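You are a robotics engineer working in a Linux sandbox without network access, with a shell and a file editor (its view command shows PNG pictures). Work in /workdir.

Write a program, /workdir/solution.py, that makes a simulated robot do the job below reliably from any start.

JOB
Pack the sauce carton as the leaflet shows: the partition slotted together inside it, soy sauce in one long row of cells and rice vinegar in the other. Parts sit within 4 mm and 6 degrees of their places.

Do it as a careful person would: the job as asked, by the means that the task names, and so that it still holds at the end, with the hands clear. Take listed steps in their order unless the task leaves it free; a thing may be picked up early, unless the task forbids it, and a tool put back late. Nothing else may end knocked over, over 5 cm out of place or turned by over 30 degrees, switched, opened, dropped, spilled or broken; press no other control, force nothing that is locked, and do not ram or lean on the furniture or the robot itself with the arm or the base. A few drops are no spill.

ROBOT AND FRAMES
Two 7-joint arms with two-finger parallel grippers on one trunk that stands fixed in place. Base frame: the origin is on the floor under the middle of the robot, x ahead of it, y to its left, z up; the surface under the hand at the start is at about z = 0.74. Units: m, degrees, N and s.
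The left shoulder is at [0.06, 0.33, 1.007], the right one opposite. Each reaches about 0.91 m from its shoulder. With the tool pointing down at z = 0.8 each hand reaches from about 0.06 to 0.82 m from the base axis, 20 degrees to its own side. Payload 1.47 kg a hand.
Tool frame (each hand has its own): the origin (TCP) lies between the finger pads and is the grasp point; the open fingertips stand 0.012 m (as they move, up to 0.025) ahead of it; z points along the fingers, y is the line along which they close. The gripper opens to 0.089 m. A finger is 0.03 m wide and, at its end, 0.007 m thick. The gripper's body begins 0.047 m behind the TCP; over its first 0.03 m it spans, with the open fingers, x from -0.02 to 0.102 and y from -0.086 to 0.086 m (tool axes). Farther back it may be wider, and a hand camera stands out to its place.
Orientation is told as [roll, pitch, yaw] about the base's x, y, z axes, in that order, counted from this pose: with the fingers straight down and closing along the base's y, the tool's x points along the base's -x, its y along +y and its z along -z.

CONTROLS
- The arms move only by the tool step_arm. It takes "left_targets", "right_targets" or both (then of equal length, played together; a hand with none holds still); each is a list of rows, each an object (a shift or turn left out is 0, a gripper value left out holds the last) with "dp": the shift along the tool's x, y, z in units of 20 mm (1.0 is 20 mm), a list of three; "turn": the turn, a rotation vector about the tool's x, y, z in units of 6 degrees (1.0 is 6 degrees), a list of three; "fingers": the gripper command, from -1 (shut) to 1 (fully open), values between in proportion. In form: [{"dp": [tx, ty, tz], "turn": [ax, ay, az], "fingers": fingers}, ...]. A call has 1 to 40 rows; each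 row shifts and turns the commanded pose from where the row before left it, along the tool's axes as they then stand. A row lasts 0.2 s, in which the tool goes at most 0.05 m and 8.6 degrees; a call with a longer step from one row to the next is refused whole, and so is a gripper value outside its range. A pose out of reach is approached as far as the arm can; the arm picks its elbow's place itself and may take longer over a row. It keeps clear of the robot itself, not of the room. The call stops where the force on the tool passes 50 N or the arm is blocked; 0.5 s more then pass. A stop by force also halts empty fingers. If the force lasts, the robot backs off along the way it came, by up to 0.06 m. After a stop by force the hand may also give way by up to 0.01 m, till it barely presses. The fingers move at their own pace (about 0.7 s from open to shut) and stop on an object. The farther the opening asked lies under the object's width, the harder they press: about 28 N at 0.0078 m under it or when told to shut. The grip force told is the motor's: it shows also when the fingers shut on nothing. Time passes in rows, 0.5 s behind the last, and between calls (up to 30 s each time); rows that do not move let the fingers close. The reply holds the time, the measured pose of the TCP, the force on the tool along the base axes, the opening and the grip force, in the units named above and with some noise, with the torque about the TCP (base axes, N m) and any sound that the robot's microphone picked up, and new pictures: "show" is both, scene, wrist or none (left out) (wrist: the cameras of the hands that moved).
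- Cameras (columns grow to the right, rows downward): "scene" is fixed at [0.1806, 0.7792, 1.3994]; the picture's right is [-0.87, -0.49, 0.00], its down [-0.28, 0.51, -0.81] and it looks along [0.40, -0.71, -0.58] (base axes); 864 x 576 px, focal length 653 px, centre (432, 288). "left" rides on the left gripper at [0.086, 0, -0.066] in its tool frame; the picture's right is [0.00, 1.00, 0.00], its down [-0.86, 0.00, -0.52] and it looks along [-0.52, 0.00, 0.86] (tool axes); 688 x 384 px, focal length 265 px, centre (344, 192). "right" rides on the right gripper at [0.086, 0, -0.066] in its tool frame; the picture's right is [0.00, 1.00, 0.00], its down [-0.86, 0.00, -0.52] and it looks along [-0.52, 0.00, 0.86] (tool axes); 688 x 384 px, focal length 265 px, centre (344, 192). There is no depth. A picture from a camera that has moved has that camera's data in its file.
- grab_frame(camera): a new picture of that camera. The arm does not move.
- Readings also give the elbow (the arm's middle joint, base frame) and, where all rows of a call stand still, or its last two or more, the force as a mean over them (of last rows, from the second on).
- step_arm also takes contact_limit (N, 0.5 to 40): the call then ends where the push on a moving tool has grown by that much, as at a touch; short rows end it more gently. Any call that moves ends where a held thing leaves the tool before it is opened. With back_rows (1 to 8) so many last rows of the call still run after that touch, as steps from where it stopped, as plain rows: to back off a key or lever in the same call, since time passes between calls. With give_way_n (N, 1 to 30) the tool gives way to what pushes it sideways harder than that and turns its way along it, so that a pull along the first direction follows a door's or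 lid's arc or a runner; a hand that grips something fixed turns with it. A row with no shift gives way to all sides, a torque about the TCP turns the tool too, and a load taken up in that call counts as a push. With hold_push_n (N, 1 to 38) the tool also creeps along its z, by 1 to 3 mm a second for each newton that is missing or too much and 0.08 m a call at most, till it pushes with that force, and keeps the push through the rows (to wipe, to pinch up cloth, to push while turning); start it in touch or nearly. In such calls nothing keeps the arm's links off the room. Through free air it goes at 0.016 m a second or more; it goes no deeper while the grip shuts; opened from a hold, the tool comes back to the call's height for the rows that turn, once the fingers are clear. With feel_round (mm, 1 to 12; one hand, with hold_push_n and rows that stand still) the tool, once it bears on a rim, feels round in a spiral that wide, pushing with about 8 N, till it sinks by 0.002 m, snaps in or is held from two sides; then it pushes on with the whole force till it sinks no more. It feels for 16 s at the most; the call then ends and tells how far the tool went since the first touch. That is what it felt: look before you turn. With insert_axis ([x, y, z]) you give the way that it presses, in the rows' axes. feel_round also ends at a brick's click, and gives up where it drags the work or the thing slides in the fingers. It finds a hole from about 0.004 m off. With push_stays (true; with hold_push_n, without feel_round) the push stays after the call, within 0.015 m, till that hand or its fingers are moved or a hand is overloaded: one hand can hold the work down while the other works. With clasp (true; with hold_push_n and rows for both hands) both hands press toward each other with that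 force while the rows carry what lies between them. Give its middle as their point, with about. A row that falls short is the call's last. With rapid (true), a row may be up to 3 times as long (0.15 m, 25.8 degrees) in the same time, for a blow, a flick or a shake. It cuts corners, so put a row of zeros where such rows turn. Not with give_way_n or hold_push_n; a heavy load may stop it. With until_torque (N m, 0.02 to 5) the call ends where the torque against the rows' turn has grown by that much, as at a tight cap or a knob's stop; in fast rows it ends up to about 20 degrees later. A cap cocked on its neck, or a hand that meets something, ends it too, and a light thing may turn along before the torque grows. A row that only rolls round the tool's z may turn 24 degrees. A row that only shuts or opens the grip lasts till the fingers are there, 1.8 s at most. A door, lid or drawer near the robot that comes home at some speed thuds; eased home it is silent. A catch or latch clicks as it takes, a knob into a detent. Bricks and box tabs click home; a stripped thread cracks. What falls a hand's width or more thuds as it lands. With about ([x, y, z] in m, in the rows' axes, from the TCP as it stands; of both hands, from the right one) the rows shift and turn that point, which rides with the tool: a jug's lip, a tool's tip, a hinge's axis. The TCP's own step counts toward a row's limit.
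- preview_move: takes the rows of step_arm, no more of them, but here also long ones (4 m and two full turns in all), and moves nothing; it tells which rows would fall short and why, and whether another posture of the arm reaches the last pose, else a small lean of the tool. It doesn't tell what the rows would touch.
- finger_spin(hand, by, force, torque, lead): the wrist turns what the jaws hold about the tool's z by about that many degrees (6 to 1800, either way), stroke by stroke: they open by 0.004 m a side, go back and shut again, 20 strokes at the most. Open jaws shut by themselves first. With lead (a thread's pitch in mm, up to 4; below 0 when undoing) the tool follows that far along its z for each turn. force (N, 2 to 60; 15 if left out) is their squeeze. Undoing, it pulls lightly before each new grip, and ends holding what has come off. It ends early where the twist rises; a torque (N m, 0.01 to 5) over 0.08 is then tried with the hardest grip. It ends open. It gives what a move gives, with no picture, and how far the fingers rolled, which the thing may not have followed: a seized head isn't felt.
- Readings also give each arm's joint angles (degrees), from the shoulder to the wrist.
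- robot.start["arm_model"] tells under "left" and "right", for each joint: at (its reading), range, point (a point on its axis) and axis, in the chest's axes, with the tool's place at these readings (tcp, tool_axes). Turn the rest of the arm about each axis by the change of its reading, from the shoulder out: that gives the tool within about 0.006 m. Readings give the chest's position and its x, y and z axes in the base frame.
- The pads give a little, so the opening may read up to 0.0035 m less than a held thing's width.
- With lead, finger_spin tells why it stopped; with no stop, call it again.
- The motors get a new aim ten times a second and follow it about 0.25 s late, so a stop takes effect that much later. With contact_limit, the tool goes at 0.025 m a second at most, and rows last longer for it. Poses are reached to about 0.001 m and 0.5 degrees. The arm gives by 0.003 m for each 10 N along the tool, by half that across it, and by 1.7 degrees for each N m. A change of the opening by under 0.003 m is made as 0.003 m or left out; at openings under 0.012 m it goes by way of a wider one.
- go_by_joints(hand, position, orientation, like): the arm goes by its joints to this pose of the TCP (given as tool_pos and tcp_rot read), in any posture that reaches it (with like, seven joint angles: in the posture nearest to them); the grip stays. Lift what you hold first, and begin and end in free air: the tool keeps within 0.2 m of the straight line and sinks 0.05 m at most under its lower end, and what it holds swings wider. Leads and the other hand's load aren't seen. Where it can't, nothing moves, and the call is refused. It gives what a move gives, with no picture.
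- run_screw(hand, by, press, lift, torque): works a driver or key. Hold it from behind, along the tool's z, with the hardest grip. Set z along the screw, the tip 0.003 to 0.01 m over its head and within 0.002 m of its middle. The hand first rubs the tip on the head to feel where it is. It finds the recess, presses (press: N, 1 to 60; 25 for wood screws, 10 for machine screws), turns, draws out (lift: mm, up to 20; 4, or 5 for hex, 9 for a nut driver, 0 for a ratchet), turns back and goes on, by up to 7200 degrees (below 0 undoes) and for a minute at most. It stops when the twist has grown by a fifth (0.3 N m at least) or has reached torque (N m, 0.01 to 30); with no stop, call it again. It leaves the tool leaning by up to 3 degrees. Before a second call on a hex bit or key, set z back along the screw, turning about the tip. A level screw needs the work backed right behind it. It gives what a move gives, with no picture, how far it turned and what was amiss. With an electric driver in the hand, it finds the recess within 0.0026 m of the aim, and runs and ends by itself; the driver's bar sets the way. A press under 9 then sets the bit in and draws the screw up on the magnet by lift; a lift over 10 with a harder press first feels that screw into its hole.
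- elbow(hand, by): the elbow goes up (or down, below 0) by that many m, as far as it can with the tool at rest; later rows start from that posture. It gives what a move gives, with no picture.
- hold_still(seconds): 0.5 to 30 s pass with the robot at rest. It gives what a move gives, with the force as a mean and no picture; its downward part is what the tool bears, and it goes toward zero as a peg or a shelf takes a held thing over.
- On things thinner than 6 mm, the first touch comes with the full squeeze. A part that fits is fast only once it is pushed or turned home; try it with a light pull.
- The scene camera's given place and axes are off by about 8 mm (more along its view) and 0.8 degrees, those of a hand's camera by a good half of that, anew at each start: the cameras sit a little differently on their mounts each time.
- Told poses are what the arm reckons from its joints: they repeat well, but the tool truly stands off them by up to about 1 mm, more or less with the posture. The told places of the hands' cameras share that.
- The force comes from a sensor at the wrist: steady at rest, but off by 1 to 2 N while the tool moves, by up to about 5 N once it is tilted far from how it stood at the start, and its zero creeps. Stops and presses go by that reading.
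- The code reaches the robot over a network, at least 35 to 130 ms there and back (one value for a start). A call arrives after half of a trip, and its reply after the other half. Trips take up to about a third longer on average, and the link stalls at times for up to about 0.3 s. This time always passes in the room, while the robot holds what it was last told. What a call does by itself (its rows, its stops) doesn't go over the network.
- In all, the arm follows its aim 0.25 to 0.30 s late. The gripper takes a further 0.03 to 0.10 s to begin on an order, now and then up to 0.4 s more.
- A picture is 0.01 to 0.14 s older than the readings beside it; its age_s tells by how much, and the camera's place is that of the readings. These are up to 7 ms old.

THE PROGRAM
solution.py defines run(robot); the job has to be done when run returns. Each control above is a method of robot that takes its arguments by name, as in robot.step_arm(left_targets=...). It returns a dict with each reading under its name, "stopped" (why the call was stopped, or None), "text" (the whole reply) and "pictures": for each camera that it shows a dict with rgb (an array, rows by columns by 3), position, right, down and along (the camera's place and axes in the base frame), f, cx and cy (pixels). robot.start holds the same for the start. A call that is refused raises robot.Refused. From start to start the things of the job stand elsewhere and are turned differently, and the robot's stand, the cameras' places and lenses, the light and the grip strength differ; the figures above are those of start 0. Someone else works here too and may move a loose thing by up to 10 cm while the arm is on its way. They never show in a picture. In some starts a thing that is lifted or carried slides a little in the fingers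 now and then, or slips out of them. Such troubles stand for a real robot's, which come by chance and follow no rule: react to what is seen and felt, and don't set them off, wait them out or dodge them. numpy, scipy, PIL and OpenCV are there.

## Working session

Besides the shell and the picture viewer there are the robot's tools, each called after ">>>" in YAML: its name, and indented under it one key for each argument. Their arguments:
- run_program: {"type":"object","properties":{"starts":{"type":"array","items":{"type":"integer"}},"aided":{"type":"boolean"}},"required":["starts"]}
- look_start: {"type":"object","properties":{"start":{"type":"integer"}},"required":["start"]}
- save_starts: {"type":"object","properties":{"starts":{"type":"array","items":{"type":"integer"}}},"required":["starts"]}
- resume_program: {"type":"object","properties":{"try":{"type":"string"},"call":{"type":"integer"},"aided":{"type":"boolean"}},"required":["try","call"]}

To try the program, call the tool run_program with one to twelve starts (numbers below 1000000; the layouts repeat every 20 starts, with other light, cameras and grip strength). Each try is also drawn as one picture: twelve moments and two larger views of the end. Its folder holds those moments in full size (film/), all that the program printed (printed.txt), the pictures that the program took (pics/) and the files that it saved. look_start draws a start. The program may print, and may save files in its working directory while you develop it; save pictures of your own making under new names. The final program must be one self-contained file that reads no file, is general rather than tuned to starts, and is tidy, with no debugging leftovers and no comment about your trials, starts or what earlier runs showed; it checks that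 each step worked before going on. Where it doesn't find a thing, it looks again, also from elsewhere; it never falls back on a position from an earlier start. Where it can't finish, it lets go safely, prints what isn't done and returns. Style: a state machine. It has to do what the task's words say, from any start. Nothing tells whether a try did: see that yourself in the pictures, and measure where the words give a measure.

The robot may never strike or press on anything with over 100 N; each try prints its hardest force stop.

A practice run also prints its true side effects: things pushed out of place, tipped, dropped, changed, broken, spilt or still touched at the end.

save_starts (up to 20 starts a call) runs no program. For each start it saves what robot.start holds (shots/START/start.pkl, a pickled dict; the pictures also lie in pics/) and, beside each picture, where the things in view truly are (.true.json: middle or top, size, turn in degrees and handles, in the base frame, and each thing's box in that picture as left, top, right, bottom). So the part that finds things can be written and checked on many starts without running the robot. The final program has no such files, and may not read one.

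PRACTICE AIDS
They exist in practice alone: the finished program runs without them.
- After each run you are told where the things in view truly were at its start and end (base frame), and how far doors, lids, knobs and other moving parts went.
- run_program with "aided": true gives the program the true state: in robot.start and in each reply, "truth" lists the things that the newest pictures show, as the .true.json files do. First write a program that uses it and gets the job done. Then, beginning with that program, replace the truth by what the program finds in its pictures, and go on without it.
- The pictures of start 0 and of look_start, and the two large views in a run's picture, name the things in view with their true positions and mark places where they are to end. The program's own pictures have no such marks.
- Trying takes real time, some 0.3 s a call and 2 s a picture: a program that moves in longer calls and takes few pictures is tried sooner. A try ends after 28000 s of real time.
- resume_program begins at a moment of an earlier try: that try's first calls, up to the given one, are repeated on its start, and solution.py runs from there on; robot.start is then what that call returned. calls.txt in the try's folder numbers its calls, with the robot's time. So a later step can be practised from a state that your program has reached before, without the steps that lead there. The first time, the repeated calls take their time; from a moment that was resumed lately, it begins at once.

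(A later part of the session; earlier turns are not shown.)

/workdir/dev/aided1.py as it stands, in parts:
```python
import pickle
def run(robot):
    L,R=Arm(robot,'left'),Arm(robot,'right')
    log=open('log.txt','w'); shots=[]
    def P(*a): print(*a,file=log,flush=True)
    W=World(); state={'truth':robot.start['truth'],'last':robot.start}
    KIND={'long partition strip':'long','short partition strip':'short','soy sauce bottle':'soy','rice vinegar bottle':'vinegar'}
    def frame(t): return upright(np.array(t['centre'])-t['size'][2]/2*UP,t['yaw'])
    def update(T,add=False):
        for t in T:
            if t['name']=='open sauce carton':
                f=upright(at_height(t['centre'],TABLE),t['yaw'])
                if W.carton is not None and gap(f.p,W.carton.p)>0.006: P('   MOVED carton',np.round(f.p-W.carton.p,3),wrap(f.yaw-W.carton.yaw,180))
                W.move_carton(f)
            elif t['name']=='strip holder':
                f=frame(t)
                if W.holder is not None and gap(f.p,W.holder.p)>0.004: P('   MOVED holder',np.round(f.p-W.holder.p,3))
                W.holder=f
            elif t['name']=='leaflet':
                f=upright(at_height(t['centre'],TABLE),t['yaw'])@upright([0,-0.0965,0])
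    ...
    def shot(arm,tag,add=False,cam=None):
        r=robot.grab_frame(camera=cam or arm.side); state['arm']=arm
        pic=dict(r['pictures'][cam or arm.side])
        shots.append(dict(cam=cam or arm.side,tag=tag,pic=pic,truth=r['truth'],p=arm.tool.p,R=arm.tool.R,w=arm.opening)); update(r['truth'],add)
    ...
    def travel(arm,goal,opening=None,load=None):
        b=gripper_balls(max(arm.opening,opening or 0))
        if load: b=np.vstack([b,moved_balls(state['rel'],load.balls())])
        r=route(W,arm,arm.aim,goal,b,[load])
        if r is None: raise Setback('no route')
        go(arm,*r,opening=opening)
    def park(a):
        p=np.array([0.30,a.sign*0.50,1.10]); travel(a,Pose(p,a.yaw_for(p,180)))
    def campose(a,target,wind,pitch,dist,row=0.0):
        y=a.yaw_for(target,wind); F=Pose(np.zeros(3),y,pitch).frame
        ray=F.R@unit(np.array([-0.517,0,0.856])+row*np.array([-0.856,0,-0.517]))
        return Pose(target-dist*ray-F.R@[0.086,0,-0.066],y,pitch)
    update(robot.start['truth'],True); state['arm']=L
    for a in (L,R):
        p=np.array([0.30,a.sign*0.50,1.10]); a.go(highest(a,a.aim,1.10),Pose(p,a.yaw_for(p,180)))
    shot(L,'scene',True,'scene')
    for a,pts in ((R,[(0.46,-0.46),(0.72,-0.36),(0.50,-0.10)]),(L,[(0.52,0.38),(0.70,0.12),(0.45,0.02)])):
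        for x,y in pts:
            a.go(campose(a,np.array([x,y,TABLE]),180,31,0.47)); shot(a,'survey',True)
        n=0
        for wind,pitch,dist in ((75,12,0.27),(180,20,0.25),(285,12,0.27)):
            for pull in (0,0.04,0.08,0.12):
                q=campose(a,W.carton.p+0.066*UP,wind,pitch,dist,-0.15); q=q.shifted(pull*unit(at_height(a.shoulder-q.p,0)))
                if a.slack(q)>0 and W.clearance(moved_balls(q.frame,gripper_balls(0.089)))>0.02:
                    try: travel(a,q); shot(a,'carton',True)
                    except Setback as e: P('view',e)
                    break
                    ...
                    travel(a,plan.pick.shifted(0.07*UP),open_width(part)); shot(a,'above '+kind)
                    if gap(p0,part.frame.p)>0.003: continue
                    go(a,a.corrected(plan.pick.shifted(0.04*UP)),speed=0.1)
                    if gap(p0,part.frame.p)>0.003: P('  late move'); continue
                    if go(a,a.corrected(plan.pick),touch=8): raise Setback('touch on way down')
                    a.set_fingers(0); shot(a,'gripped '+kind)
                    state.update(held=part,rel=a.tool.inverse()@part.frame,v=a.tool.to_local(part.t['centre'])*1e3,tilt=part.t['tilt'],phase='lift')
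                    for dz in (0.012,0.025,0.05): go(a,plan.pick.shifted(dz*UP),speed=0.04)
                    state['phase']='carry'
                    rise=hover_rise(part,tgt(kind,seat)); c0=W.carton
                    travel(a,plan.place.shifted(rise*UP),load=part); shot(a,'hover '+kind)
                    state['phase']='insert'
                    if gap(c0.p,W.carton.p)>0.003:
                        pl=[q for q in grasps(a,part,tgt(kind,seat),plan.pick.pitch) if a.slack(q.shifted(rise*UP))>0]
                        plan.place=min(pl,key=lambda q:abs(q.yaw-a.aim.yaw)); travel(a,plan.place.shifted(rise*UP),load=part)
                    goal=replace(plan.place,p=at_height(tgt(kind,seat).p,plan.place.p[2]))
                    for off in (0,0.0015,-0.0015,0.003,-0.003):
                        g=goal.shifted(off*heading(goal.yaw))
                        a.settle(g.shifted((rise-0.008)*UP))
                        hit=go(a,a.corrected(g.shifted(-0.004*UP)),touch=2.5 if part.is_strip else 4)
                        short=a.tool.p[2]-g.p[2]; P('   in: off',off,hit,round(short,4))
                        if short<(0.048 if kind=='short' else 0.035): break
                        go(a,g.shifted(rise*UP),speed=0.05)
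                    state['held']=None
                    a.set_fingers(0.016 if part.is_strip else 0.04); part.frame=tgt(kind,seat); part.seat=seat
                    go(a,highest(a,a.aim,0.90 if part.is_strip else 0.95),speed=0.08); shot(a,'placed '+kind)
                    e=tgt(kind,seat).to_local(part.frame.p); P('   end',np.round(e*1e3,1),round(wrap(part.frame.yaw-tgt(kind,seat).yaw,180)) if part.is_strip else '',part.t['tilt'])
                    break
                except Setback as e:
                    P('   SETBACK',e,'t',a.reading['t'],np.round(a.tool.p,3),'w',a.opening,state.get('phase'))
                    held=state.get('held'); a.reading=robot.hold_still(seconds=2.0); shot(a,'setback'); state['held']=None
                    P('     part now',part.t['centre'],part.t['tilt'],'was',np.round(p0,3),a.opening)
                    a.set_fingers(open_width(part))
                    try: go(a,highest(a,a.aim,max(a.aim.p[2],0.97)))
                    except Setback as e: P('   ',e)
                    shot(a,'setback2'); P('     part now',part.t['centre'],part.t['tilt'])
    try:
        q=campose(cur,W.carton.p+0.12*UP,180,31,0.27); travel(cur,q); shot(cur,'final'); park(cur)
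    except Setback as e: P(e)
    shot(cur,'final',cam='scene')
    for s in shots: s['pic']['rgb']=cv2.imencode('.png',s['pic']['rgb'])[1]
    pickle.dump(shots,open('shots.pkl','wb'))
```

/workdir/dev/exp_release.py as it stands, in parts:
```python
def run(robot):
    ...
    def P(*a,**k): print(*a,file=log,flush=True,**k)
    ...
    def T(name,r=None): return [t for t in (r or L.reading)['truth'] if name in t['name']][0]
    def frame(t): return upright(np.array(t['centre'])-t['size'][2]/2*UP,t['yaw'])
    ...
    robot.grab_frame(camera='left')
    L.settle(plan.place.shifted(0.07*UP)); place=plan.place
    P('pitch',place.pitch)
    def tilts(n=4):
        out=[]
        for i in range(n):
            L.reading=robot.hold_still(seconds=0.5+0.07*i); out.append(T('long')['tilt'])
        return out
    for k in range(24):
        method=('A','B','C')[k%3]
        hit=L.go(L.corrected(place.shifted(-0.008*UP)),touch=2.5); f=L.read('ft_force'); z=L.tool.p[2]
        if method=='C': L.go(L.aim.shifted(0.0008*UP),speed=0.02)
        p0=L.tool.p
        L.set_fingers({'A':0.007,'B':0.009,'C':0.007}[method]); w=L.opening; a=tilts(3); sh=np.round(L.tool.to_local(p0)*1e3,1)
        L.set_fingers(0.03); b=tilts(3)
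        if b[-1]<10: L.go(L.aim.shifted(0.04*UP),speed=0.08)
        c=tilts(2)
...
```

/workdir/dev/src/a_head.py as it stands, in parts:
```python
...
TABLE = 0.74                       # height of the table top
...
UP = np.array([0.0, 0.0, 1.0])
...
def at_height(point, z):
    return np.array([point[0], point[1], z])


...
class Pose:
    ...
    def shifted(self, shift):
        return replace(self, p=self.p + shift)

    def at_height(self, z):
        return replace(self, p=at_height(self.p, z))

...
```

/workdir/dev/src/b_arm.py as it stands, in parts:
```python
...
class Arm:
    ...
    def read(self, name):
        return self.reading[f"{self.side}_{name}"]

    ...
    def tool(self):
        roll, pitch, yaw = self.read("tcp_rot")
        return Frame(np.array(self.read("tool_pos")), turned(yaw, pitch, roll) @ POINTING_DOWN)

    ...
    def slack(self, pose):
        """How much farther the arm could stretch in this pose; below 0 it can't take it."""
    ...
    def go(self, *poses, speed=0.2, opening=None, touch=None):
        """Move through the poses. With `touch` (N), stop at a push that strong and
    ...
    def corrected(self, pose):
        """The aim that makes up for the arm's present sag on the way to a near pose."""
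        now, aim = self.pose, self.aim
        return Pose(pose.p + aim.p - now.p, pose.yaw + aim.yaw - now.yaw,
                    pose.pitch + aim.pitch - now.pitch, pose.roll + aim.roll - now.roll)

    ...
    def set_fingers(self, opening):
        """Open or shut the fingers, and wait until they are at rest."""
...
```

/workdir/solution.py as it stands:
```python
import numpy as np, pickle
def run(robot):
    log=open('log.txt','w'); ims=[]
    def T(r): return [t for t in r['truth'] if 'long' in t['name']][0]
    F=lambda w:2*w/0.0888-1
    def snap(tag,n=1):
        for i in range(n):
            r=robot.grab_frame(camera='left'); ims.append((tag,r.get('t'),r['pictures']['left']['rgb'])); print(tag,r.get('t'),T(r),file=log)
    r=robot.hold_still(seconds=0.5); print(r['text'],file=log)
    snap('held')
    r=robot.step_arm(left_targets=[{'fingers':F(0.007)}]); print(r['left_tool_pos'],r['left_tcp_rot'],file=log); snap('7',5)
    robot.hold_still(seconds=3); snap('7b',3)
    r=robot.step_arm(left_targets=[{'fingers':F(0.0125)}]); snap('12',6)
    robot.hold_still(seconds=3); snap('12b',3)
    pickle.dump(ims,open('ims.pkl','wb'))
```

View /workdir/dev/v.jpg

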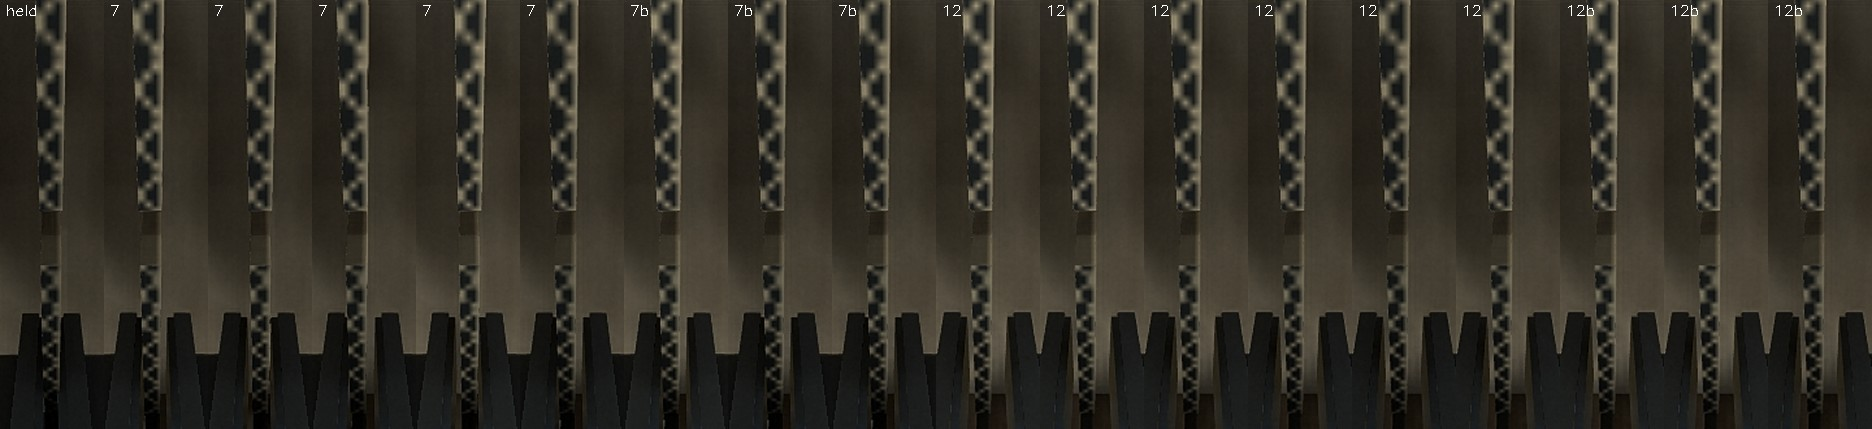

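```bash
cd /workdir; python - <<'E'
s=open('dev/exp_release.py').read()
s=s[:s.index("    for k in range(24):")]+'''
    def grey(): return cv2.cvtColor(robot.grab_frame(camera='left')['pictures']['left']['rgb'],cv2.COLOR_RGB2GRAY).astype(np.float32)
    def offset(ref):
        g=grey(); m=cv2.matchTemplate(g[10:160,270:418],ref,cv2.TM_CCOEFF_NORMED); _,v,_,(x,y)=cv2.minMaxLoc(m)
        return int(x+270-c0)
    for k in range(14):
        method=('A','B')[k%2]
        hit=L.go(L.corrected(place.shifted(-0.008*UP)),touch=2.5); f=L.read('ft_force'); z=L.tool.p[2]
        g=grey(); e=np.abs(np.diff(g[20:150,300:390],axis=0)).sum(0); c0=300+int(np.argmax(np.convolve(e,np.ones(20),'same')))-12; ref=g[20:150,c0:c0+24]
        a=[]
        if method=='A':
            L.set_fingers(0.007); a=[offset(ref) for _ in range(3)]; robot.hold_still(seconds=1.5); a+=['|']+[offset(ref) for _ in range(3)]
        L.set_fingers(0.0125); b=[offset(ref) for _ in range(3)]; robot.hold_still(seconds=2.0); b2=[offset(ref) for _ in range(3)]
        calm=max(b2)-min(b2)<=1 and abs(b2[0])<=8
        c=None
        if calm:
            L.set_fingers(0.03); L.go(L.aim.shifted(0.04*UP),speed=0.08); c=tilts(2)
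        P(k,method,hit,np.round(f,1),z,a,b,b2,calm,c)
        if c and c[-1]>10: break
        if calm:
            q=replace(place,p=at_height(frame(T('long')).p,0.826)); L.go(q,touch=5)
        L.set_fingers(0)
        L.go(L.aim.shifted(0.012*UP),speed=0.04)
        C=frame(T('carton'))
        place=replace(place,p=at_height(C.p+rng.normal(0,0.0004,3),0.826),roll=rng.normal(0,0.3))
        L.go(L.corrected(place.shifted(0.012*UP)),speed=0.05)
'''
open('dev/exp_release.py','w').write(s)
E
cat dev/src/a_head.py dev/src/b_arm.py dev/src/c_world.py dev/src/e_plan.py dev/exp_release.py > solution.py; python -c "import solution"
```

```text
(no output)
```

>>> run_program:
  starts: [1,2]
  aided: true

```text
start 1: the program ran to its end; ended at 210 s after 278 calls; force stops 0; side effects: sauce long is still touched; picture: runs/013_start1/film.png
truly, at the start (base frame, m): open sauce carton middle [0.627, 0.09, 0.773], turned 77.0 degrees; long partition strip middle [0.562, 0.368, 0.795], turned -92.0 degrees; short partition strip middle [0.5, 0.311, 0.795], turned -92.0 degrees; short partition strip middle [0.629, 0.424, 0.795], turned -92.0 degrees; short partition strip middle [0.449, 0.429, 0.795], turned -92.0 degrees; soy sauce bottle middle [0.482, -0.005, 0.815], turned 28.0 degrees; soy sauce bottle middle [0.472, -0.266, 0.815], turned -9.0 degrees; soy sauce bottle middle [0.593, -0.191, 0.815], turned 25.0 degrees; soy sauce bottle middle [0.415, -0.407, 0.815], turned 141.0 degrees; rice vinegar bottle middle [0.563, -0.108, 0.815], turned 3.0 degrees; rice vinegar bottle middle [0.818, -0.315, 0.815], turned 178.0 degrees; rice vinegar bottle middle [0.661, -0.271, 0.815], turned 98.0 degrees; rice vinegar bottle middle [0.71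, -0.144, 0.815], turned 57.0 degrees; strip holder middle [0.537, 0.368, 0.753], turned -92.0 degrees
truly, at the end (base frame, m): open sauce carton middle [0.627, 0.089, 0.773], turned 77.0 degrees; long partition strip middle [0.628, 0.088, 0.799], turned 77.0 degrees; short partition strip middle [0.5, 0.311, 0.795], turned -92.0 degrees; short partition strip middle [0.629, 0.424, 0.795], turned -92.0 degrees; short partition strip middle [0.449, 0.429, 0.795], turned -92.0 degrees; soy sauce bottle middle [0.482, -0.005, 0.815], turned 28.0 degrees; soy sauce bottle middle [0.472, -0.266, 0.815], turned -9.0 degrees; soy sauce bottle middle [0.593, -0.191, 0.815], turned 25.0 degrees; soy sauce bottle middle [0.415, -0.407, 0.815], turned 141.0 degrees; rice vinegar bottle middle [0.563, -0.108, 0.815], turned 3.0 degrees; rice vinegar bottle middle [0.818, -0.315, 0.815], turned 178.0 degrees; rice vinegar bottle middle [0.661, -0.271, 0.815], turned 98.0 degrees; rice vinegar bottle middle [0.71, -0.144, 0.815], turned 57.0 degrees; leaflet middle [0.86, 0.166, 0.873], turned -97.0 degrees; strip holder middle [0.537, 0.368, 0.753], turned -92.0 degrees

start 2: the program ran to its end; ended at 235 s after 283 calls; force stops 0; side effects: sauce long is still touched; picture: runs/013_start2/film.png
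truly, at the start (base frame, m): open sauce carton middle [0.39, -0.095, 0.773], turned -143.0 degrees; long partition strip middle [0.522, 0.229, 0.795], turned -75.0 degrees; short partition strip middle [0.478, 0.158, 0.795], turned -75.0 degrees; short partition strip middle [0.57, 0.302, 0.795], turned -75.0 degrees; short partition strip middle [0.396, 0.256, 0.795], turned -75.0 degrees; soy sauce bottle middle [0.565, -0.191, 0.815], turned 21.0 degrees; soy sauce bottle middle [0.518, -0.345, 0.815], turned -8.0 degrees; soy sauce bottle middle [0.353, -0.499, 0.815], turned -174.0 degrees; soy sauce bottle middle [0.41, -0.327, 0.815], turned -170.0 degrees; rice vinegar bottle middle [0.651, -0.332, 0.815], turned -94.0 degrees; rice vinegar bottle middle [0.427, -0.526, 0.815], turned -91.0 degrees; rice vinegar bottle middle [0.571, -0.49, 0.815], turned 61.0 degrees; rice vinegar bottle middle [0.296, -0.343, 0.815], turned 146.0 degrees; strip holder middle [0.497, 0.223, 0.753], turned -75.0 degrees
truly, at the end (base frame, m): open sauce carton middle [0.387, -0.097, 0.773], turned -143.0 degrees; long partition strip middle [0.386, -0.098, 0.802], turned 37.0 degrees; short partition strip middle [0.478, 0.158, 0.795], turned -75.0 degrees; short partition strip middle [0.57, 0.302, 0.795], turned -75.0 degrees; short partition strip middle [0.396, 0.256, 0.795], turned -75.0 degrees; soy sauce bottle middle [0.565, -0.191, 0.815], turned 21.0 degrees; soy sauce bottle middle [0.518, -0.345, 0.815], turned -8.0 degrees; soy sauce bottle middle [0.353, -0.499, 0.815], turned -174.0 degrees; soy sauce bottle middle [0.41, -0.327, 0.815], turned -170.0 degrees; rice vinegar bottle middle [0.651, -0.332, 0.815], turned -94.0 degrees; rice vinegar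 bottle middle [0.427, -0.526, 0.815], turned -91.0 degrees; rice vinegar bottle middle [0.571, -0.49, 0.815], turned 61.0 degrees; rice vinegar bottle middle [0.296, -0.343, 0.815], turned 146.0 degrees; strip holder middle [0.497, 0.223, 0.753], turned -75.0 degrees; leaflet middle [0.795, -0.084, 0.873], turned -92.0 degrees
```

```bash
cd /workdir; cat runs/013_start1/log.txt runs/013_start2/log.txt
```

```text
pitch 0
0 A True [0.1 0.2 1.1] 0.8264 [0, 0, 0, '|', 0, 0, 0] [0, 0, 0] [0, 0, 0] True [0, 0]
1 B True [0.  0.  0.7] 0.8253 [] [-23, -23, -23] [-23, -23, -23] False None
2 A True [-0.1  0.2  1. ] 0.8253 [1, 7, 1, '|', -8, -7, -5] [-23, -23, -23] [-23, -23, -23] False None
3 B True [ 0.2 -0.1  1. ] 0.8252 [] [1, 2, 2] [1, 1, 1] True [0, 0]
4 A True [0.2 0.  0.8] 0.8253 [4, 0, 0, '|', 3, 3, 3] [3, 3, 3] [3, 3, 3] True [0, 0]
5 B True [-0.2 -0.1  1.1] 0.8263 [] [5, 5, 5] [4, 4, 4] True [0, 0]
6 A True [0.8 0.4 0.4] 0.8252 [-10, -10, -10, '|', -10, -10, -10] [-10, -10, -10] [-10, -10, -10] False None
7 B True [0.1 0.  0.7] 0.825 [] [-1, 2, -3] [-4, -4, -4] True [0, 0]
8 A True [0.1 0.3 0.8] 0.8265 [4, -1, -9, '|', -4, 0, 4] [-21, -21, -21] [-21, -21, -21] False None
9 B True [ 0.4 -0.1  0.7] 0.8263 [] [22, 22, 22] [22, 22, 22] False None
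10 A True [0.2 0.2 0.9] 0.8262 [-11, -11, -11, '|', -11, -11, -11] [-23, -23, -23] [-23, -23, -23] False None
11 B True [0.3 0.3 0.8] 0.826 [] [-23, -23, -23] [-23, -23, -23] False None
12 A True [0.4 0.4 0.6] 0.8258 [-2, -2, -2, '|', -2, -2, -2] [0, 0, 0] [0, 0, 0] True [0, 0]
13 B True [0.8 0.2 0.3] 0.827 [] [-22, -22, -22] [-22, -22, -22] False None
pitch 0
0 A True [-0.2 -0.2  0.5] 0.8263 [-3, 2, -3, '|', -5, -5, -5] [-5, -5, -5] [-5, -5, -5] True [1, 1]
1 B True [ 0.1 -0.1  0.2] 0.8263 [] [-31, -31, -31] [-31, -31, -31] False None
2 A True [ 0.  -0.1  0.9] 0.8264 [-3, 13, -3, '|', 4, 4, 4] [4, 4, 4] [4, 4, 4] True [0, 0]
3 B True [-0.3 -0.3  0.9] 0.8259 [] [30, 30, 30] [30, 30, 30] False None
4 A True [-0.6 -0.1  1.2] 0.8257 [-7, 5, -1, '|', 1, 1, 1] [1, 1, 1] [1, 1, 1] True [0, 0]
5 B True [-0.2  0.3  1. ] 0.8258 [] [-31, -31, -31] [-31, -31, -31] False None
6 A True [-0.1 -0.2  0.5] 0.826 [-7, 2, -11, '|', 1, 1, 1] [1, 1, 1] [1, 1, 1] True [0, 0]
7 B True [-0.5 -0.2  0. ] 0.8268 [] [-30, -30, -30] [-30, -30, -30] False None
8 A True [-0.5  0.   0.7] 0.8269 [-9, -9, -9, '|', -9, -9, -9] [-9, -9, -9] [-9, -9, -9] False None
9 B True [-0.6  0.2  1.3] 0.8268 [] [3, 3, 3] [3, 3, 3] True [0, 0]
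10 A True [-0.6  0.2  0.6] 0.826 [-1, -1, -1, '|', -1, -1, -1] [-1, -1, -1] [-1, -1, -1] True [0, 0]
11 B True [-0.8 -0.6  0.9] 0.8263 [] [-31, -31, -31] [-31, -31, -31] False None
12 A True [-0.3 -0.1  0.9] 0.8262 [-3, 4, 2, '|', 1, 1, 1] [1, 1, 1] [1, 1, 1] True [0, 0]
13 B True [-0.7  0.   0.8] 0.8257 [] [31, 31, 31] [31, 31, 31] False None
```

```bash
cd /workdir; grep -h -E "SLIDE|SETBACK|MOVED" runs/007_start*/log.txt | cut -c1-150 | head -40; python - <<'E'
s=open('dev/aided1.py').read()
s=s.replace("""                    state['held']=None
                    a.set_fingers(0.016""","""                    state['held']=None
                    if kind=='long': stand(a)
                    a.set_fingers(0.03 if kind=='long' else 0.016""")
s=s.replace("""    update(robot.start['truth'],True); state['arm']=L""","""    def stand(a):
        def grey(tag):
            shot(a,tag); return cv2.cvtColor(shots[-1]['pic']['rgb'],cv2.COLOR_RGB2GRAY).astype(np.float32)
        def offset(ref):
            g=grey('free long'); m=cv2.matchTemplate(g[10:160,260:428],ref,cv2.TM_CCOEFF_NORMED); _,v,_,(x,y)=cv2.minMaxLoc(m)
            return int(x+260-c0)
        for k in range(12):
            g=grey('down long'); e=np.abs(np.diff(g[20:150,300:390],axis=0)).sum(0); c0=300+int(np.argmax(np.convolve(e,np.ones(20),'same')))-12; ref=g[20:150,c0:c0+24]
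            a.set_fingers(0.007); robot.hold_still(seconds=2.0); a.set_fingers(0.0125); robot.hold_still(seconds=1.5); b=[offset(ref)]
            if abs(b[0])<=7: b.append(offset(ref))
            P('    stand',k,b)
            if len(b)==2 and abs(b[0]-b[1])<=1: return
            a.set_fingers(0); q=a.aim
            if k%2: a.go(q.shifted(0.004*UP),speed=0.04); a.go(q.shifted(-0.003*UP),touch=2.5)
    update(robot.start['truth'],True); state['arm']=L""")
s=s.replace("""                    state['phase']='carry'
""","""                    state['phase']='carry'; shot(a,'lifted '+kind)
""")
s=s.replace("""                        hit=go(a,a.corrected(g.shifted(-0.004*UP))""","""                        if kind=='short' and off==0:
                            if go(a,a.corrected(g.shifted(0.068*UP)),touch=2.5): P('   early touch')
                            shot(a,'entry short')
                        hit=go(a,a.corrected(g.shifted(-0.004*UP))""")
s=s.replace("""                    shot(a,'setback2'); P('     part now',part.t['centre'],part.t['tilt'])""","""                    shot(a,'setback2'); P('     part now',part.t['centre'],part.t['tilt'])
                    if part.t['tilt']>10:
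                        for wind in (180,100,260):
                            q=campose(a,np.array(part.t['centre']),wind,25,0.33)
                            if a.slack(q)>0:
                                try: travel(a,q); shot(a,'fallen')
                                except Setback as e: P('   ',e)
                        if part.is_strip: raise SystemError""")
s=s.replace("def run(robot):\n    L,R=","""shots=[]
def run(robot):
    try: job(robot)
    except Exception as e:
        import traceback; open('log.txt','a').write(traceback.format_exc())
    for s in shots: s['pic']['rgb']=cv2.imencode('.png',s['pic']['rgb'])[1]
    pickle.dump(shots,open('shots.pkl','wb'))
def job(robot):
    L,R=""").replace("log=open('log.txt','w'); shots=[]","log=open('log.txt','w')")
s=s[:s.rindex("    for s in shots: s['pic']")]
s=s.replace("""            a.go(campose(a,np.array([x,y,TABLE]),180,31,0.47)); shot""","""            a.go(campose(a,np.array([x,y,TABLE]),180,31,0.47)); shot""")
open('dev/aided2.py','w').write(s)
E
cat dev/src/a_head.py dev/src/b_arm.py dev/src/c_world.py dev/src/e_plan.py dev/aided2.py > solution.py; python -c "import solution"
```

```text
     SLIDE t 81.0 z 0.904 carry [-0.1  0.1  4.4] tilt 0 w 0.004 21.3
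   MOVED long [0.627 0.09  0.744] [-0.028  0.006 -0.01 ] 40 hand [0.626 0.09  0.9  ]
   MOVED short [0.627 0.09  0.744] [ 0.002 -0.001  0.033] 6 hand [0.627 0.09  0.9  ]
   MOVED short [0.614 0.035 0.744] [ 0.003 -0.001  0.033] 6 hand [0.615 0.035 0.9  ]
   MOVED short [0.64  0.145 0.744] [ 0.002 -0.001  0.033] 6 hand [0.638 0.145 0.9  ]
   MOVED short [0.632 0.088 0.777] [ 0.003  0.013 -0.002] 14 hand [0.676 0.167 1.001]
   MOVED short [0.644 0.143 0.777] [ 0.003  0.016 -0.006] 18 hand [0.676 0.167 1.001]
     SLIDE t 184.5 z 1.001 carry [-4.8 -0.4 -1.9] tilt 3 w 0.026 23.1
   SETBACK the right arm did not get to its pose: out of reach t 184.5 [0.676 0.167 1.001] w 0.026 carry
   MOVED carton [-0.009  0.002  0.   ] 1.0
   MOVED soy [0.674 0.166 0.859] [ 0.025 -0.106 -0.171] 90 hand [0.677 0.167 1.   ]
   SETBACK the right arm did not get to its pose: out of reach t 193.5 [ 0.594 -0.195  0.946] w 0.0504 carry
   MOVED carton [0.    0.007 0.   ] 2.0
   MOVED short [0.636 0.167 0.777] [-0.001  0.009 -0.007] 26 hand [0.663 0.168 0.989]
   MOVED carton [-0.002  0.017  0.   ] 4.0
   MOVED short [0.623 0.2   0.772] [-0.007  0.001  0.011] 19 hand [0.659 0.182 0.946]
   MOVED short [0.616 0.201 0.783] [ 0.002 -0.008  0.005] 12 hand [0.658 0.181 0.99 ]
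   MOVED short [0.618 0.193 0.788] [-0.003  0.009  0.001] 18 hand [0.658 0.181 0.946]
   MOVED short [0.614 0.202 0.789] [ 0.001 -0.007  0.005] 13 hand [0.656 0.182 0.99 ]
   MOVED short [0.615 0.195 0.794] [-0.001  0.006 -0.001] 17 hand [0.661 0.181 0.946]
   MOVED short [0.614 0.202 0.793] [ 0.001 -0.007  0.003] 13 hand [0.66  0.182 0.99 ]
   MOVED short [0.615 0.195 0.796] [-0.001  0.008 -0.003] 18 hand [0.656 0.181 0.946]
   MOVED short [0.614 0.203 0.793] [ 0.002 -0.007  0.002] 13 hand [0.656 0.182 0.989]
   MOVED short [0.616 0.196 0.795] [ 0.001  0.006 -0.004] 18 hand [0.662 0.182 0.946]
   MOVED short [0.617 0.202 0.791] [ 0.002 -0.007  0.002] 13 hand [0.661 0.182 0.99 ]
   MOVED carton [-0.008  0.005  0.   ] 1.0
   MOVED long [0.592 0.126 0.735] [ 0.001  0.    -0.012] 59 hand [0.662 0.183 0.99 ]
   MOVED short [0.61  0.066 0.781] [-0.008  0.002  0.002] 9 hand [0.662 0.183 0.99 ]
   MOVED short [0.614 0.138 0.777] [-0.004 -0.016 -0.008] 7 hand [0.662 0.183 0.99 ]
   MOVED short [0.61  0.2   0.793] [ 0.002 -0.006 -0.019] 12 hand [0.662 0.183 0.99 ]
   MOVED soy [0.64  0.208 0.744] [-0.05  -0.05  -0.018] 59 hand [0.662 0.183 0.99 ]
   MOVED soy [0.637 0.152 0.744] [-0.037  0.001  0.029] 73 hand [0.639 0.155 0.99 ]
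     SLIDE t 297.5 z 0.894 lift [-3.2 -0.7 13.7] tilt 0 w 0.0264 23.1
   MOVED short [0.602 0.068 0.783] [ 0.005 -0.001 -0.014] 3 hand [0.636 0.097 1.008]
   SETBACK the right arm did not get to its pose: out of reach t 304.3 [0.636 0.097 1.008] w 0.0264 carry
   MOVED short [0.606 0.067 0.768] [ 0.001 -0.008 -0.002] 12 hand [0.635 0.097 1.007]
   MOVED short [0.61  0.126 0.767] [0.002 0.017 0.008] 19 hand [0.635 0.097 1.007]
   MOVED short [0.612 0.195 0.77 ] [-0.001  0.033 -0.007] 63 hand [0.635 0.097 1.007]
   MOVED soy [0.599 0.153 0.773] [-0.007  0.051 -0.023] 85 hand [0.635 0.097 1.007]
   MOVED soy [0.637 0.101 0.853] [ 0.005  0.019 -0.108] 69 hand [0.635 0.097 1.007]
```

>>> run_program:
  starts: [103,104,105,106,107,108,109,110]
  aided: true

```text
start 103: the program ran to its end; ended at 402 s after 295 calls; force stops 0; side effects: sauce vinegar on the floor; picture: runs/014_start103/film.png
truly, at the start (base frame, m): open sauce carton middle [0.593, 0.008, 0.773], turned -100.0 degrees; long partition strip middle [0.56, 0.354, 0.795], turned -67.0 degrees; short partition strip middle [0.527, 0.277, 0.795], turned -67.0 degrees; short partition strip middle [0.597, 0.432, 0.795], turned -67.0 degrees; short partition strip middle [0.431, 0.363, 0.795], turned -67.0 degrees; soy sauce bottle middle [0.396, -0.247, 0.815], turned 0.0 degrees; soy sauce bottle middle [0.764, -0.321, 0.815], turned 154.0 degrees; soy sauce bottle middle [0.465, -0.124, 0.815], turned 106.0 degrees; soy sauce bottle middle [0.446, -0.33, 0.815], turned -109.0 degrees; rice vinegar bottle middle [0.71, -0.464, 0.815], turned -9.0 degrees; rice vinegar bottle middle [0.402, 0.004, 0.815], turned -128.0 degrees; rice vinegar bottle middle [0.6, -0.214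, 0.815], turned -173.0 degrees; rice vinegar bottle middle [0.451, -0.489, 0.815], turned -136.0 degrees; strip holder middle [0.537, 0.344, 0.753], turned -67.0 degrees
truly, at the end (base frame, m): open sauce carton middle [0.594, 0.009, 0.773], turned -100.0 degrees; long partition strip middle [0.593, 0.008, 0.789], turned -99.0 degrees; short partition strip middle [0.593, 0.008, 0.789], turned -3.0 degrees; short partition strip middle [0.602, 0.063, 0.789], turned -11.0 degrees; short partition strip middle [0.584, -0.047, 0.789], turned 3.0 degrees; soy sauce bottle middle [0.626, 0.032, 0.819], turned 19.0 degrees; soy sauce bottle middle [0.606, -0.079, 0.819], turned 178.0 degrees; soy sauce bottle middle [0.635, 0.086, 0.819], turned 115.0 degrees; soy sauce bottle middle [0.615, -0.019, 0.819], turned -76.0 degrees; rice vinegar bottle middle [0.414, 0.111, 0.764], turned -121.0 degrees; rice vinegar bottle middle [0.579, 0.097, 0.819], turned -132.0 degrees; rice vinegar bottle middle [0.274, -0.082, 0.043], turned 122.0 degrees; strip holder middle [0.537, 0.344, 0.753], turned -67.0 degrees

start 104: the program ran to its end; ended at 376 s after 266 calls; force stops 0; side effects: none; picture: runs/014_start104/film.png
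truly, at the start (base frame, m): open sauce carton middle [0.578, 0.069, 0.773], turned -90.0 degrees; long partition strip middle [0.576, 0.372, 0.795], turned -82.0 degrees; short partition strip middle [0.525, 0.306, 0.795], turned -82.0 degrees; short partition strip middle [0.633, 0.438, 0.795], turned -82.0 degrees; short partition strip middle [0.455, 0.414, 0.795], turned -82.0 degrees; soy sauce bottle middle [0.444, 0.006, 0.815], turned 115.0 degrees; soy sauce bottle middle [0.702, -0.225, 0.815], turned -2.0 degrees; soy sauce bottle middle [0.516, -0.166, 0.815], turned 119.0 degrees; soy sauce bottle middle [0.61, -0.134, 0.815], turned 41.0 degrees; rice vinegar bottle middle [0.869, -0.35, 0.815], turned -131.0 degrees; rice vinegar bottle middle [0.702, 0.022, 0.815], turned 142.0 degrees; rice vinegar bottle middle [0.432, -0.085, 0.815], turned 142.0 degrees; rice vinegar bottle middle [0.716, -0.076, 0.815], turned 145.0 degrees; strip holder middle [0.552, 0.369, 0.753], turned -82.0 degrees
truly, at the end (base frame, m): open sauce carton middle [0.576, 0.07, 0.773], turned -90.0 degrees; long partition strip middle [0.575, 0.07, 0.789], turned -90.0 degrees; short partition strip middle [0.576, 0.07, 0.789], turned 0.0 degrees; short partition strip middle [0.575, 0.125, 0.789], turned -180.0 degrees; short partition strip middle [0.576, 0.014, 0.789], turned -180.0 degrees; soy sauce bottle middle [0.604, 0.155, 0.819], turned 115.0 degrees; soy sauce bottle middle [0.603, -0.015, 0.819], turned 19.0 degrees; soy sauce bottle middle [0.604, 0.041, 0.819], turned 133.0 degrees; soy sauce bottle middle [0.603, 0.097, 0.819], turned 59.0 degrees; rice vinegar bottle middle [0.548, -0.013, 0.819], turned -97.0 degrees; rice vinegar bottle middle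 [0.548, 0.155, 0.819], turned 158.0 degrees; rice vinegar bottle middle [0.548, 0.043, 0.819], turned 146.0 degrees; rice vinegar bottle middle [0.549, 0.098, 0.819], turned 165.0 degrees; strip holder middle [0.55, 0.368, 0.753], turned -82.0 degrees

start 105: the program ran to its end; ended at 399 s after 278 calls; force stops 0; side effects: none; picture: runs/014_start105/film.png
truly, at the start (base frame, m): open sauce carton middle [0.656, 0.025, 0.773], turned -11.0 degrees; long partition strip middle [0.645, 0.254, 0.795], turned -87.0 degrees; short partition strip middle [0.588, 0.193, 0.795], turned -87.0 degrees; short partition strip middle [0.707, 0.315, 0.795], turned -87.0 degrees; short partition strip middle [0.527, 0.306, 0.795], turned -87.0 degrees; soy sauce bottle middle [0.675, -0.556, 0.815], turned 150.0 degrees; soy sauce bottle middle [0.491, -0.511, 0.815], turned 140.0 degrees; soy sauce bottle middle [0.89, -0.286, 0.815], turned 138.0 degrees; soy sauce bottle middle [0.471, 0.013, 0.815], turned 143.0 degrees; rice vinegar bottle middle [0.729, -0.323, 0.815], turned 137.0 degrees; rice vinegar bottle middle [0.538, -0.333, 0.815], turned -112.0 degrees; rice vinegar bottle middle [0.655, -0.13, 0.815], turned 27.0 degrees; rice vinegar bottle middle [0.637, -0.306, 0.815], turned -48.0 degrees; strip holder middle [0.62, 0.252, 0.753], turned -87.0 degrees
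truly, at the end (base frame, m): open sauce carton middle [0.657, 0.025, 0.773], turned -11.0 degrees; long partition strip middle [0.657, 0.025, 0.789], turned -11.0 degrees; short partition strip middle [0.656, 0.025, 0.789], turned -100.0 degrees; short partition strip middle [0.602, 0.035, 0.789], turned -101.0 degrees; short partition strip middle [0.527, 0.306, 0.795], turned -87.0 degrees; soy sauce bottle middle [0.578, 0.069, 0.819], turned -152.0 degrees; soy sauce bottle middle [0.635, 0.059, 0.819], turned -163.0 degrees; soy sauce bottle middle [0.689, 0.047, 0.819], turned 166.0 degrees; soy sauce bottle middle [0.745, 0.035, 0.819], turned 131.0 degrees; rice vinegar bottle middle [0.626, 0.003, 0.819], turned 167.0 degrees; rice vinegar bottle middle [0.568, 0.014, 0.819], turned -78.0 degrees; rice vinegar bottle middle [0.735, -0.02, 0.819], turned 33.0 degrees; rice vinegar bottle middle [0.68, -0.008, 0.819], turned -23.0 degrees

start 106: the program ran to its end; ended at 375 s after 266 calls; force stops 0; side effects: none; picture: runs/014_start106/film.png
truly, at the start (base frame, m): open sauce carton middle [0.473, -0.037, 0.773], turned -1.0 degrees; long partition strip middle [0.54, 0.362, 0.795], turned -88.0 degrees; short partition strip middle [0.482, 0.302, 0.795], turned -88.0 degrees; short partition strip middle [0.603, 0.422, 0.795], turned -88.0 degrees; short partition strip middle [0.423, 0.416, 0.795], turned -88.0 degrees; soy sauce bottle middle [0.378, 0.163, 0.815], turned -126.0 degrees; soy sauce bottle middle [0.589, -0.318, 0.815], turned -21.0 degrees; soy sauce bottle middle [0.423, -0.45, 0.815], turned 169.0 degrees; soy sauce bottle middle [0.547, -0.181, 0.815], turned -70.0 degrees; rice vinegar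 bottle middle [0.387, -0.16, 0.815], turned -109.0 degrees; rice vinegar bottle middle [0.643, 0.073, 0.815], turned 175.0 degrees; rice vinegar bottle middle [0.647, -0.178, 0.815], turned -86.0 degrees; rice vinegar bottle middle [0.521, -0.429, 0.815], turned -89.0 degrees
truly, at the end (base frame, m): open sauce carton middle [0.473, -0.038, 0.773], turned 0.0 degrees; long partition strip middle [0.473, -0.039, 0.789], turned 180.0 degrees; short partition strip middle [0.473, -0.04, 0.789], turned -91.0 degrees; short partition strip middle [0.417, -0.039, 0.789], turned 90.0 degrees; short partition strip middle [0.529, -0.04, 0.789], turned 89.0 degrees; soy sauce bottle middle [0.501, -0.01, 0.819], turned -148.0 degrees; soy sauce bottle middle [0.444, -0.01, 0.819], turned 16.0 degrees; soy sauce bottle middle [0.388, -0.012, 0.819], turned -128.0 degrees; soy sauce bottle middle [0.557, -0.012, 0.819], turned -54.0 degrees; rice vinegar bottle middle [0.558, -0.066, 0.819], turned -108.0 degrees; rice vinegar bottle middle [0.501, -0.066, 0.819], turned 172.0 degrees; rice vinegar bottle middle [0.444, -0.066, 0.819], turned -66.0 degrees; rice vinegar bottle middle [0.389, -0.066, 0.819], turned -38.0 degrees; strip holder middle [0.515, 0.361, 0.753], turned -88.0 degrees

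start 107: the program ran to its end; ended at 367 s after 273 calls; force stops 0; side effects: none; picture: runs/014_start107/film.png
truly, at the start (base frame, m): open sauce carton middle [0.536, 0.033, 0.773], turned -65.0 degrees; long partition strip middle [0.445, 0.366, 0.795], turned -98.0 degrees; short partition strip middle [0.378, 0.317, 0.795], turned -98.0 degrees; short partition strip middle [0.517, 0.415, 0.795], turned -98.0 degrees; short partition strip middle [0.339, 0.439, 0.795], turned -98.0 degrees; soy sauce bottle middle [0.625, -0.192, 0.815], turned 80.0 degrees; soy sauce bottle middle [0.324, -0.255, 0.815], turned -1.0 degrees; soy sauce bottle middle [0.356, -0.402, 0.815], turned -53.0 degrees; soy sauce bottle middle [0.387, 0.085, 0.815], turned 161.0 degrees; rice vinegar bottle middle [0.532, -0.205, 0.815], turned -24.0 degrees; rice vinegar bottle middle [0.36, 0.003, 0.815], turned 139.0 degrees; rice vinegar bottle middle [0.597, -0.295, 0.815], turned -36.0 degrees; rice vinegar bottle middle [0.386, -0.137, 0.815], turned -35.0 degrees; strip holder middle [0.42, 0.369, 0.753], turned -98.0 degrees
truly, at the end (base frame, m): open sauce carton middle [0.536, 0.034, 0.773], turned -66.0 degrees; long partition strip middle [0.537, 0.033, 0.789], turned 114.0 degrees; short partition strip middle [0.537, 0.034, 0.789], turned -155.0 degrees; short partition strip middle [0.56, -0.017, 0.789], turned -156.0 degrees; short partition strip middle [0.513, 0.084, 0.789], turned -157.0 degrees; soy sauce bottle middle [0.55, 0.071, 0.819], turned 105.0 degrees; soy sauce bottle middle [0.574, 0.02, 0.819], turned 18.0 degrees; soy sauce bottle middle [0.596, -0.032, 0.819], turned -10.0 degrees; soy sauce bottle middle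 [0.527, 0.124, 0.819], turned 154.0 degrees; rice vinegar bottle middle [0.522, -0.004, 0.819], turned -3.0 degrees; rice vinegar bottle middle [0.476, 0.1, 0.819], turned 137.0 degrees; rice vinegar bottle middle [0.545, -0.055, 0.819], turned -10.0 degrees; rice vinegar bottle middle [0.498, 0.049, 0.819], turned -26.0 degrees; strip holder middle [0.42, 0.37, 0.753], turned -98.0 degrees

start 108: the program ran to its end; ended at 367 s after 266 calls; force stops 0; side effects: none; picture: runs/014_start108/film.png
truly, at the start (base frame, m): open sauce carton middle [0.542, -0.072, 0.773], turned -77.0 degrees; long partition strip middle [0.591, 0.228, 0.795], turned -100.0 degrees; short partition strip middle [0.522, 0.182, 0.795], turned -100.0 degrees; short partition strip middle [0.665, 0.274, 0.795], turned -100.0 degrees; short partition strip middle [0.488, 0.305, 0.795], turned -100.0 degrees; soy sauce bottle middle [0.723, -0.102, 0.815], turned -109.0 degrees; soy sauce bottle middle [0.466, -0.517, 0.815], turned 161.0 degrees; soy sauce bottle middle [0.554, -0.478, 0.815], turned 138.0 degrees; soy sauce bottle middle [0.768, -0.187, 0.815], turned -7.0 degrees; rice vinegar bottle middle [0.655, -0.241, 0.815], turned -175.0 degrees; rice vinegar bottle middle [0.545, -0.316, 0.815], turned -59.0 degrees; rice vinegar bottle middle [0.646, -0.495, 0.815], turned 158.0 degrees; rice vinegar bottle middle [0.717, -0.362, 0.815], turned 17.0 degrees; strip holder middle [0.567, 0.233, 0.753], turned -100.0 degrees
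truly, at the end (base frame, m): open sauce carton middle [0.542, -0.072, 0.773], turned -77.0 degrees; long partition strip middle [0.542, -0.072, 0.789], turned -77.0 degrees; short partition strip middle [0.542, -0.073, 0.789], turned 13.0 degrees; short partition strip middle [0.555, -0.126, 0.789], turned -167.0 degrees; short partition strip middle [0.529, -0.018, 0.789], turned -167.0 degrees; soy sauce bottle middle [0.55, 0.016, 0.819], turned -92.0 degrees; soy sauce bottle middle [0.589, -0.147, 0.819], turned -155.0 degrees; soy sauce bottle middle [0.575, -0.093, 0.819], turned 180.0 degrees; soy sauce bottle middle [0.564, -0.038, 0.819], turned 12.0 degrees; rice vinegar bottle middle [0.495, 0.005, 0.819], turned -145.0 degrees; rice vinegar bottle middle [0.508, -0.052, 0.819], turned -28.0 degrees; rice vinegar bottle middle [0.534, -0.162, 0.819], turned -167.0 degrees; rice vinegar bottle middle [0.521, -0.106, 0.819], turned 46.0 degrees

start 109: the program ran to its end; ended at 348 s after 253 calls; force stops 0; side effects: none; picture: runs/014_start109/film.png
truly, at the start (base frame, m): open sauce carton middle [0.399, 0.05, 0.773], turned -155.0 degrees; long partition strip middle [0.39, 0.315, 0.795], turned -79.0 degrees; short partition strip middle [0.342, 0.246, 0.795], turned -79.0 degrees; short partition strip middle [0.442, 0.384, 0.795], turned -79.0 degrees; short partition strip middle [0.266, 0.35, 0.795], turned -79.0 degrees; soy sauce bottle middle [0.522, -0.292, 0.815], turned -47.0 degrees; soy sauce bottle middle [0.245, -0.412, 0.815], turned 154.0 degrees; soy sauce bottle middle [0.276, -0.097, 0.815], turned -2.0 degrees; soy sauce bottle middle [0.439, -0.213, 0.815], turned 64.0 degrees; rice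 vinegar bottle middle [0.432, -0.295, 0.815], turned 32.0 degrees; rice vinegar bottle middle [0.299, -0.226, 0.815], turned 1.0 degrees; rice vinegar bottle middle [0.39, -0.464, 0.815], turned -112.0 degrees; rice vinegar bottle middle [0.628, -0.257, 0.815], turned -170.0 degrees; leaflet middle [0.681, 0.088, 0.873], turned -82.0 degrees; strip holder middle [0.365, 0.31, 0.753], turned -79.0 degrees
truly, at the end (base frame, m): open sauce carton middle [0.399, 0.05, 0.773], turned -155.0 degrees; long partition strip middle [0.399, 0.05, 0.789], turned 25.0 degrees; short partition strip middle [0.399, 0.05, 0.789], turned -65.0 degrees; short partition strip middle [0.348, 0.026, 0.789], turned -65.0 degrees; short partition strip middle [0.266, 0.35, 0.795], turned -79.0 degrees; soy sauce bottle middle [0.386, 0.012, 0.819], turned -5.0 degrees; soy sauce bottle middle [0.333, -0.011, 0.819], turned -133.0 degrees; soy sauce bottle middle [0.488, 0.06, 0.819], turned -7.0 degrees; soy sauce bottle middle [0.435, 0.036, 0.819], turned 91.0 degrees; rice vinegar bottle middle [0.411, 0.088, 0.819], turned 77.0 degrees; rice vinegar bottle middle [0.464, 0.111, 0.819], turned 25.0 degrees; rice vinegar bottle middle [0.31, 0.04, 0.819], turned -33.0 degrees; rice vinegar bottle middle [0.362, 0.062, 0.819], turned -125.0 degrees; strip holder middle [0.365, 0.31, 0.753], turned -79.0 degrees

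start 110: the program ran to its end; ended at 459 s after 322 calls; force stops 0; side effects: none; picture: runs/014_start110/film.png
truly, at the start (base frame, m): open sauce carton middle [0.405, 0.112, 0.773], turned 175.0 degrees; long partition strip middle [0.424, 0.389, 0.795], turned -80.0 degrees; short partition strip middle [0.375, 0.322, 0.795], turned -80.0 degrees; short partition strip middle [0.478, 0.458, 0.795], turned -80.0 degrees; short partition strip middle [0.301, 0.427, 0.795], turned -80.0 degrees; soy sauce bottle middle [0.536, -0.031, 0.815], turned -8.0 degrees; soy sauce bottle middle [0.736, -0.14, 0.815], turned -139.0 degrees; soy sauce bottle middle [0.399, -0.252, 0.815], turned -151.0 degrees; soy sauce bottle middle [0.53, -0.146, 0.815], turned -106.0 degrees; rice vinegar bottle middle [0.418, -0.378, 0.815], turned 113.0 degrees; rice vinegar bottle middle [0.305, -0.104, 0.815], turned -45.0 degrees; rice vinegar bottle middle [0.511, -0.281, 0.815], turned 144.0 degrees; rice vinegar bottle middle [0.627, -0.277, 0.815], turned -175.0 degrees; leaflet middle [0.717, 0.13, 0.873], turned -96.0 degrees; strip holder middle [0.399, 0.385, 0.753], turned -80.0 degrees
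truly, at the end (base frame, m): open sauce carton middle [0.403, 0.114, 0.773], turned 175.0 degrees; long partition strip middle [0.404, 0.114, 0.789], turned -4.0 degrees; short partition strip middle [0.404, 0.113, 0.789], turned -95.0 degrees; short partition strip middle [0.348, 0.118, 0.789], turned 84.0 degrees; short partition strip middle [0.46, 0.11, 0.789], turned 81.0 degrees; soy sauce bottle middle [0.545, 0.073, 0.801], turned 34.0 degrees; soy sauce bottle middle [0.433, 0.138, 0.819], turned -69.0 degrees; soy sauce bottle middle [0.492, 0.135, 0.819], turned -117.0 degrees; soy sauce bottle middle [0.503, -0.091, 0.764], turned 68.0 degrees; rice vinegar bottle middle [0.317, 0.093, 0.819], turned 179.0 degrees; rice vinegar bottle middle [0.587, 0.184, 0.764], turned -159.0 degrees; rice vinegar bottle middle [0.428, 0.082, 0.819], turned -55.0 degrees; rice vinegar bottle middle [0.374, 0.088, 0.819], turned -127.0 degrees; strip holder middle [0.399, 0.385, 0.753], turned -80.0 degrees
```

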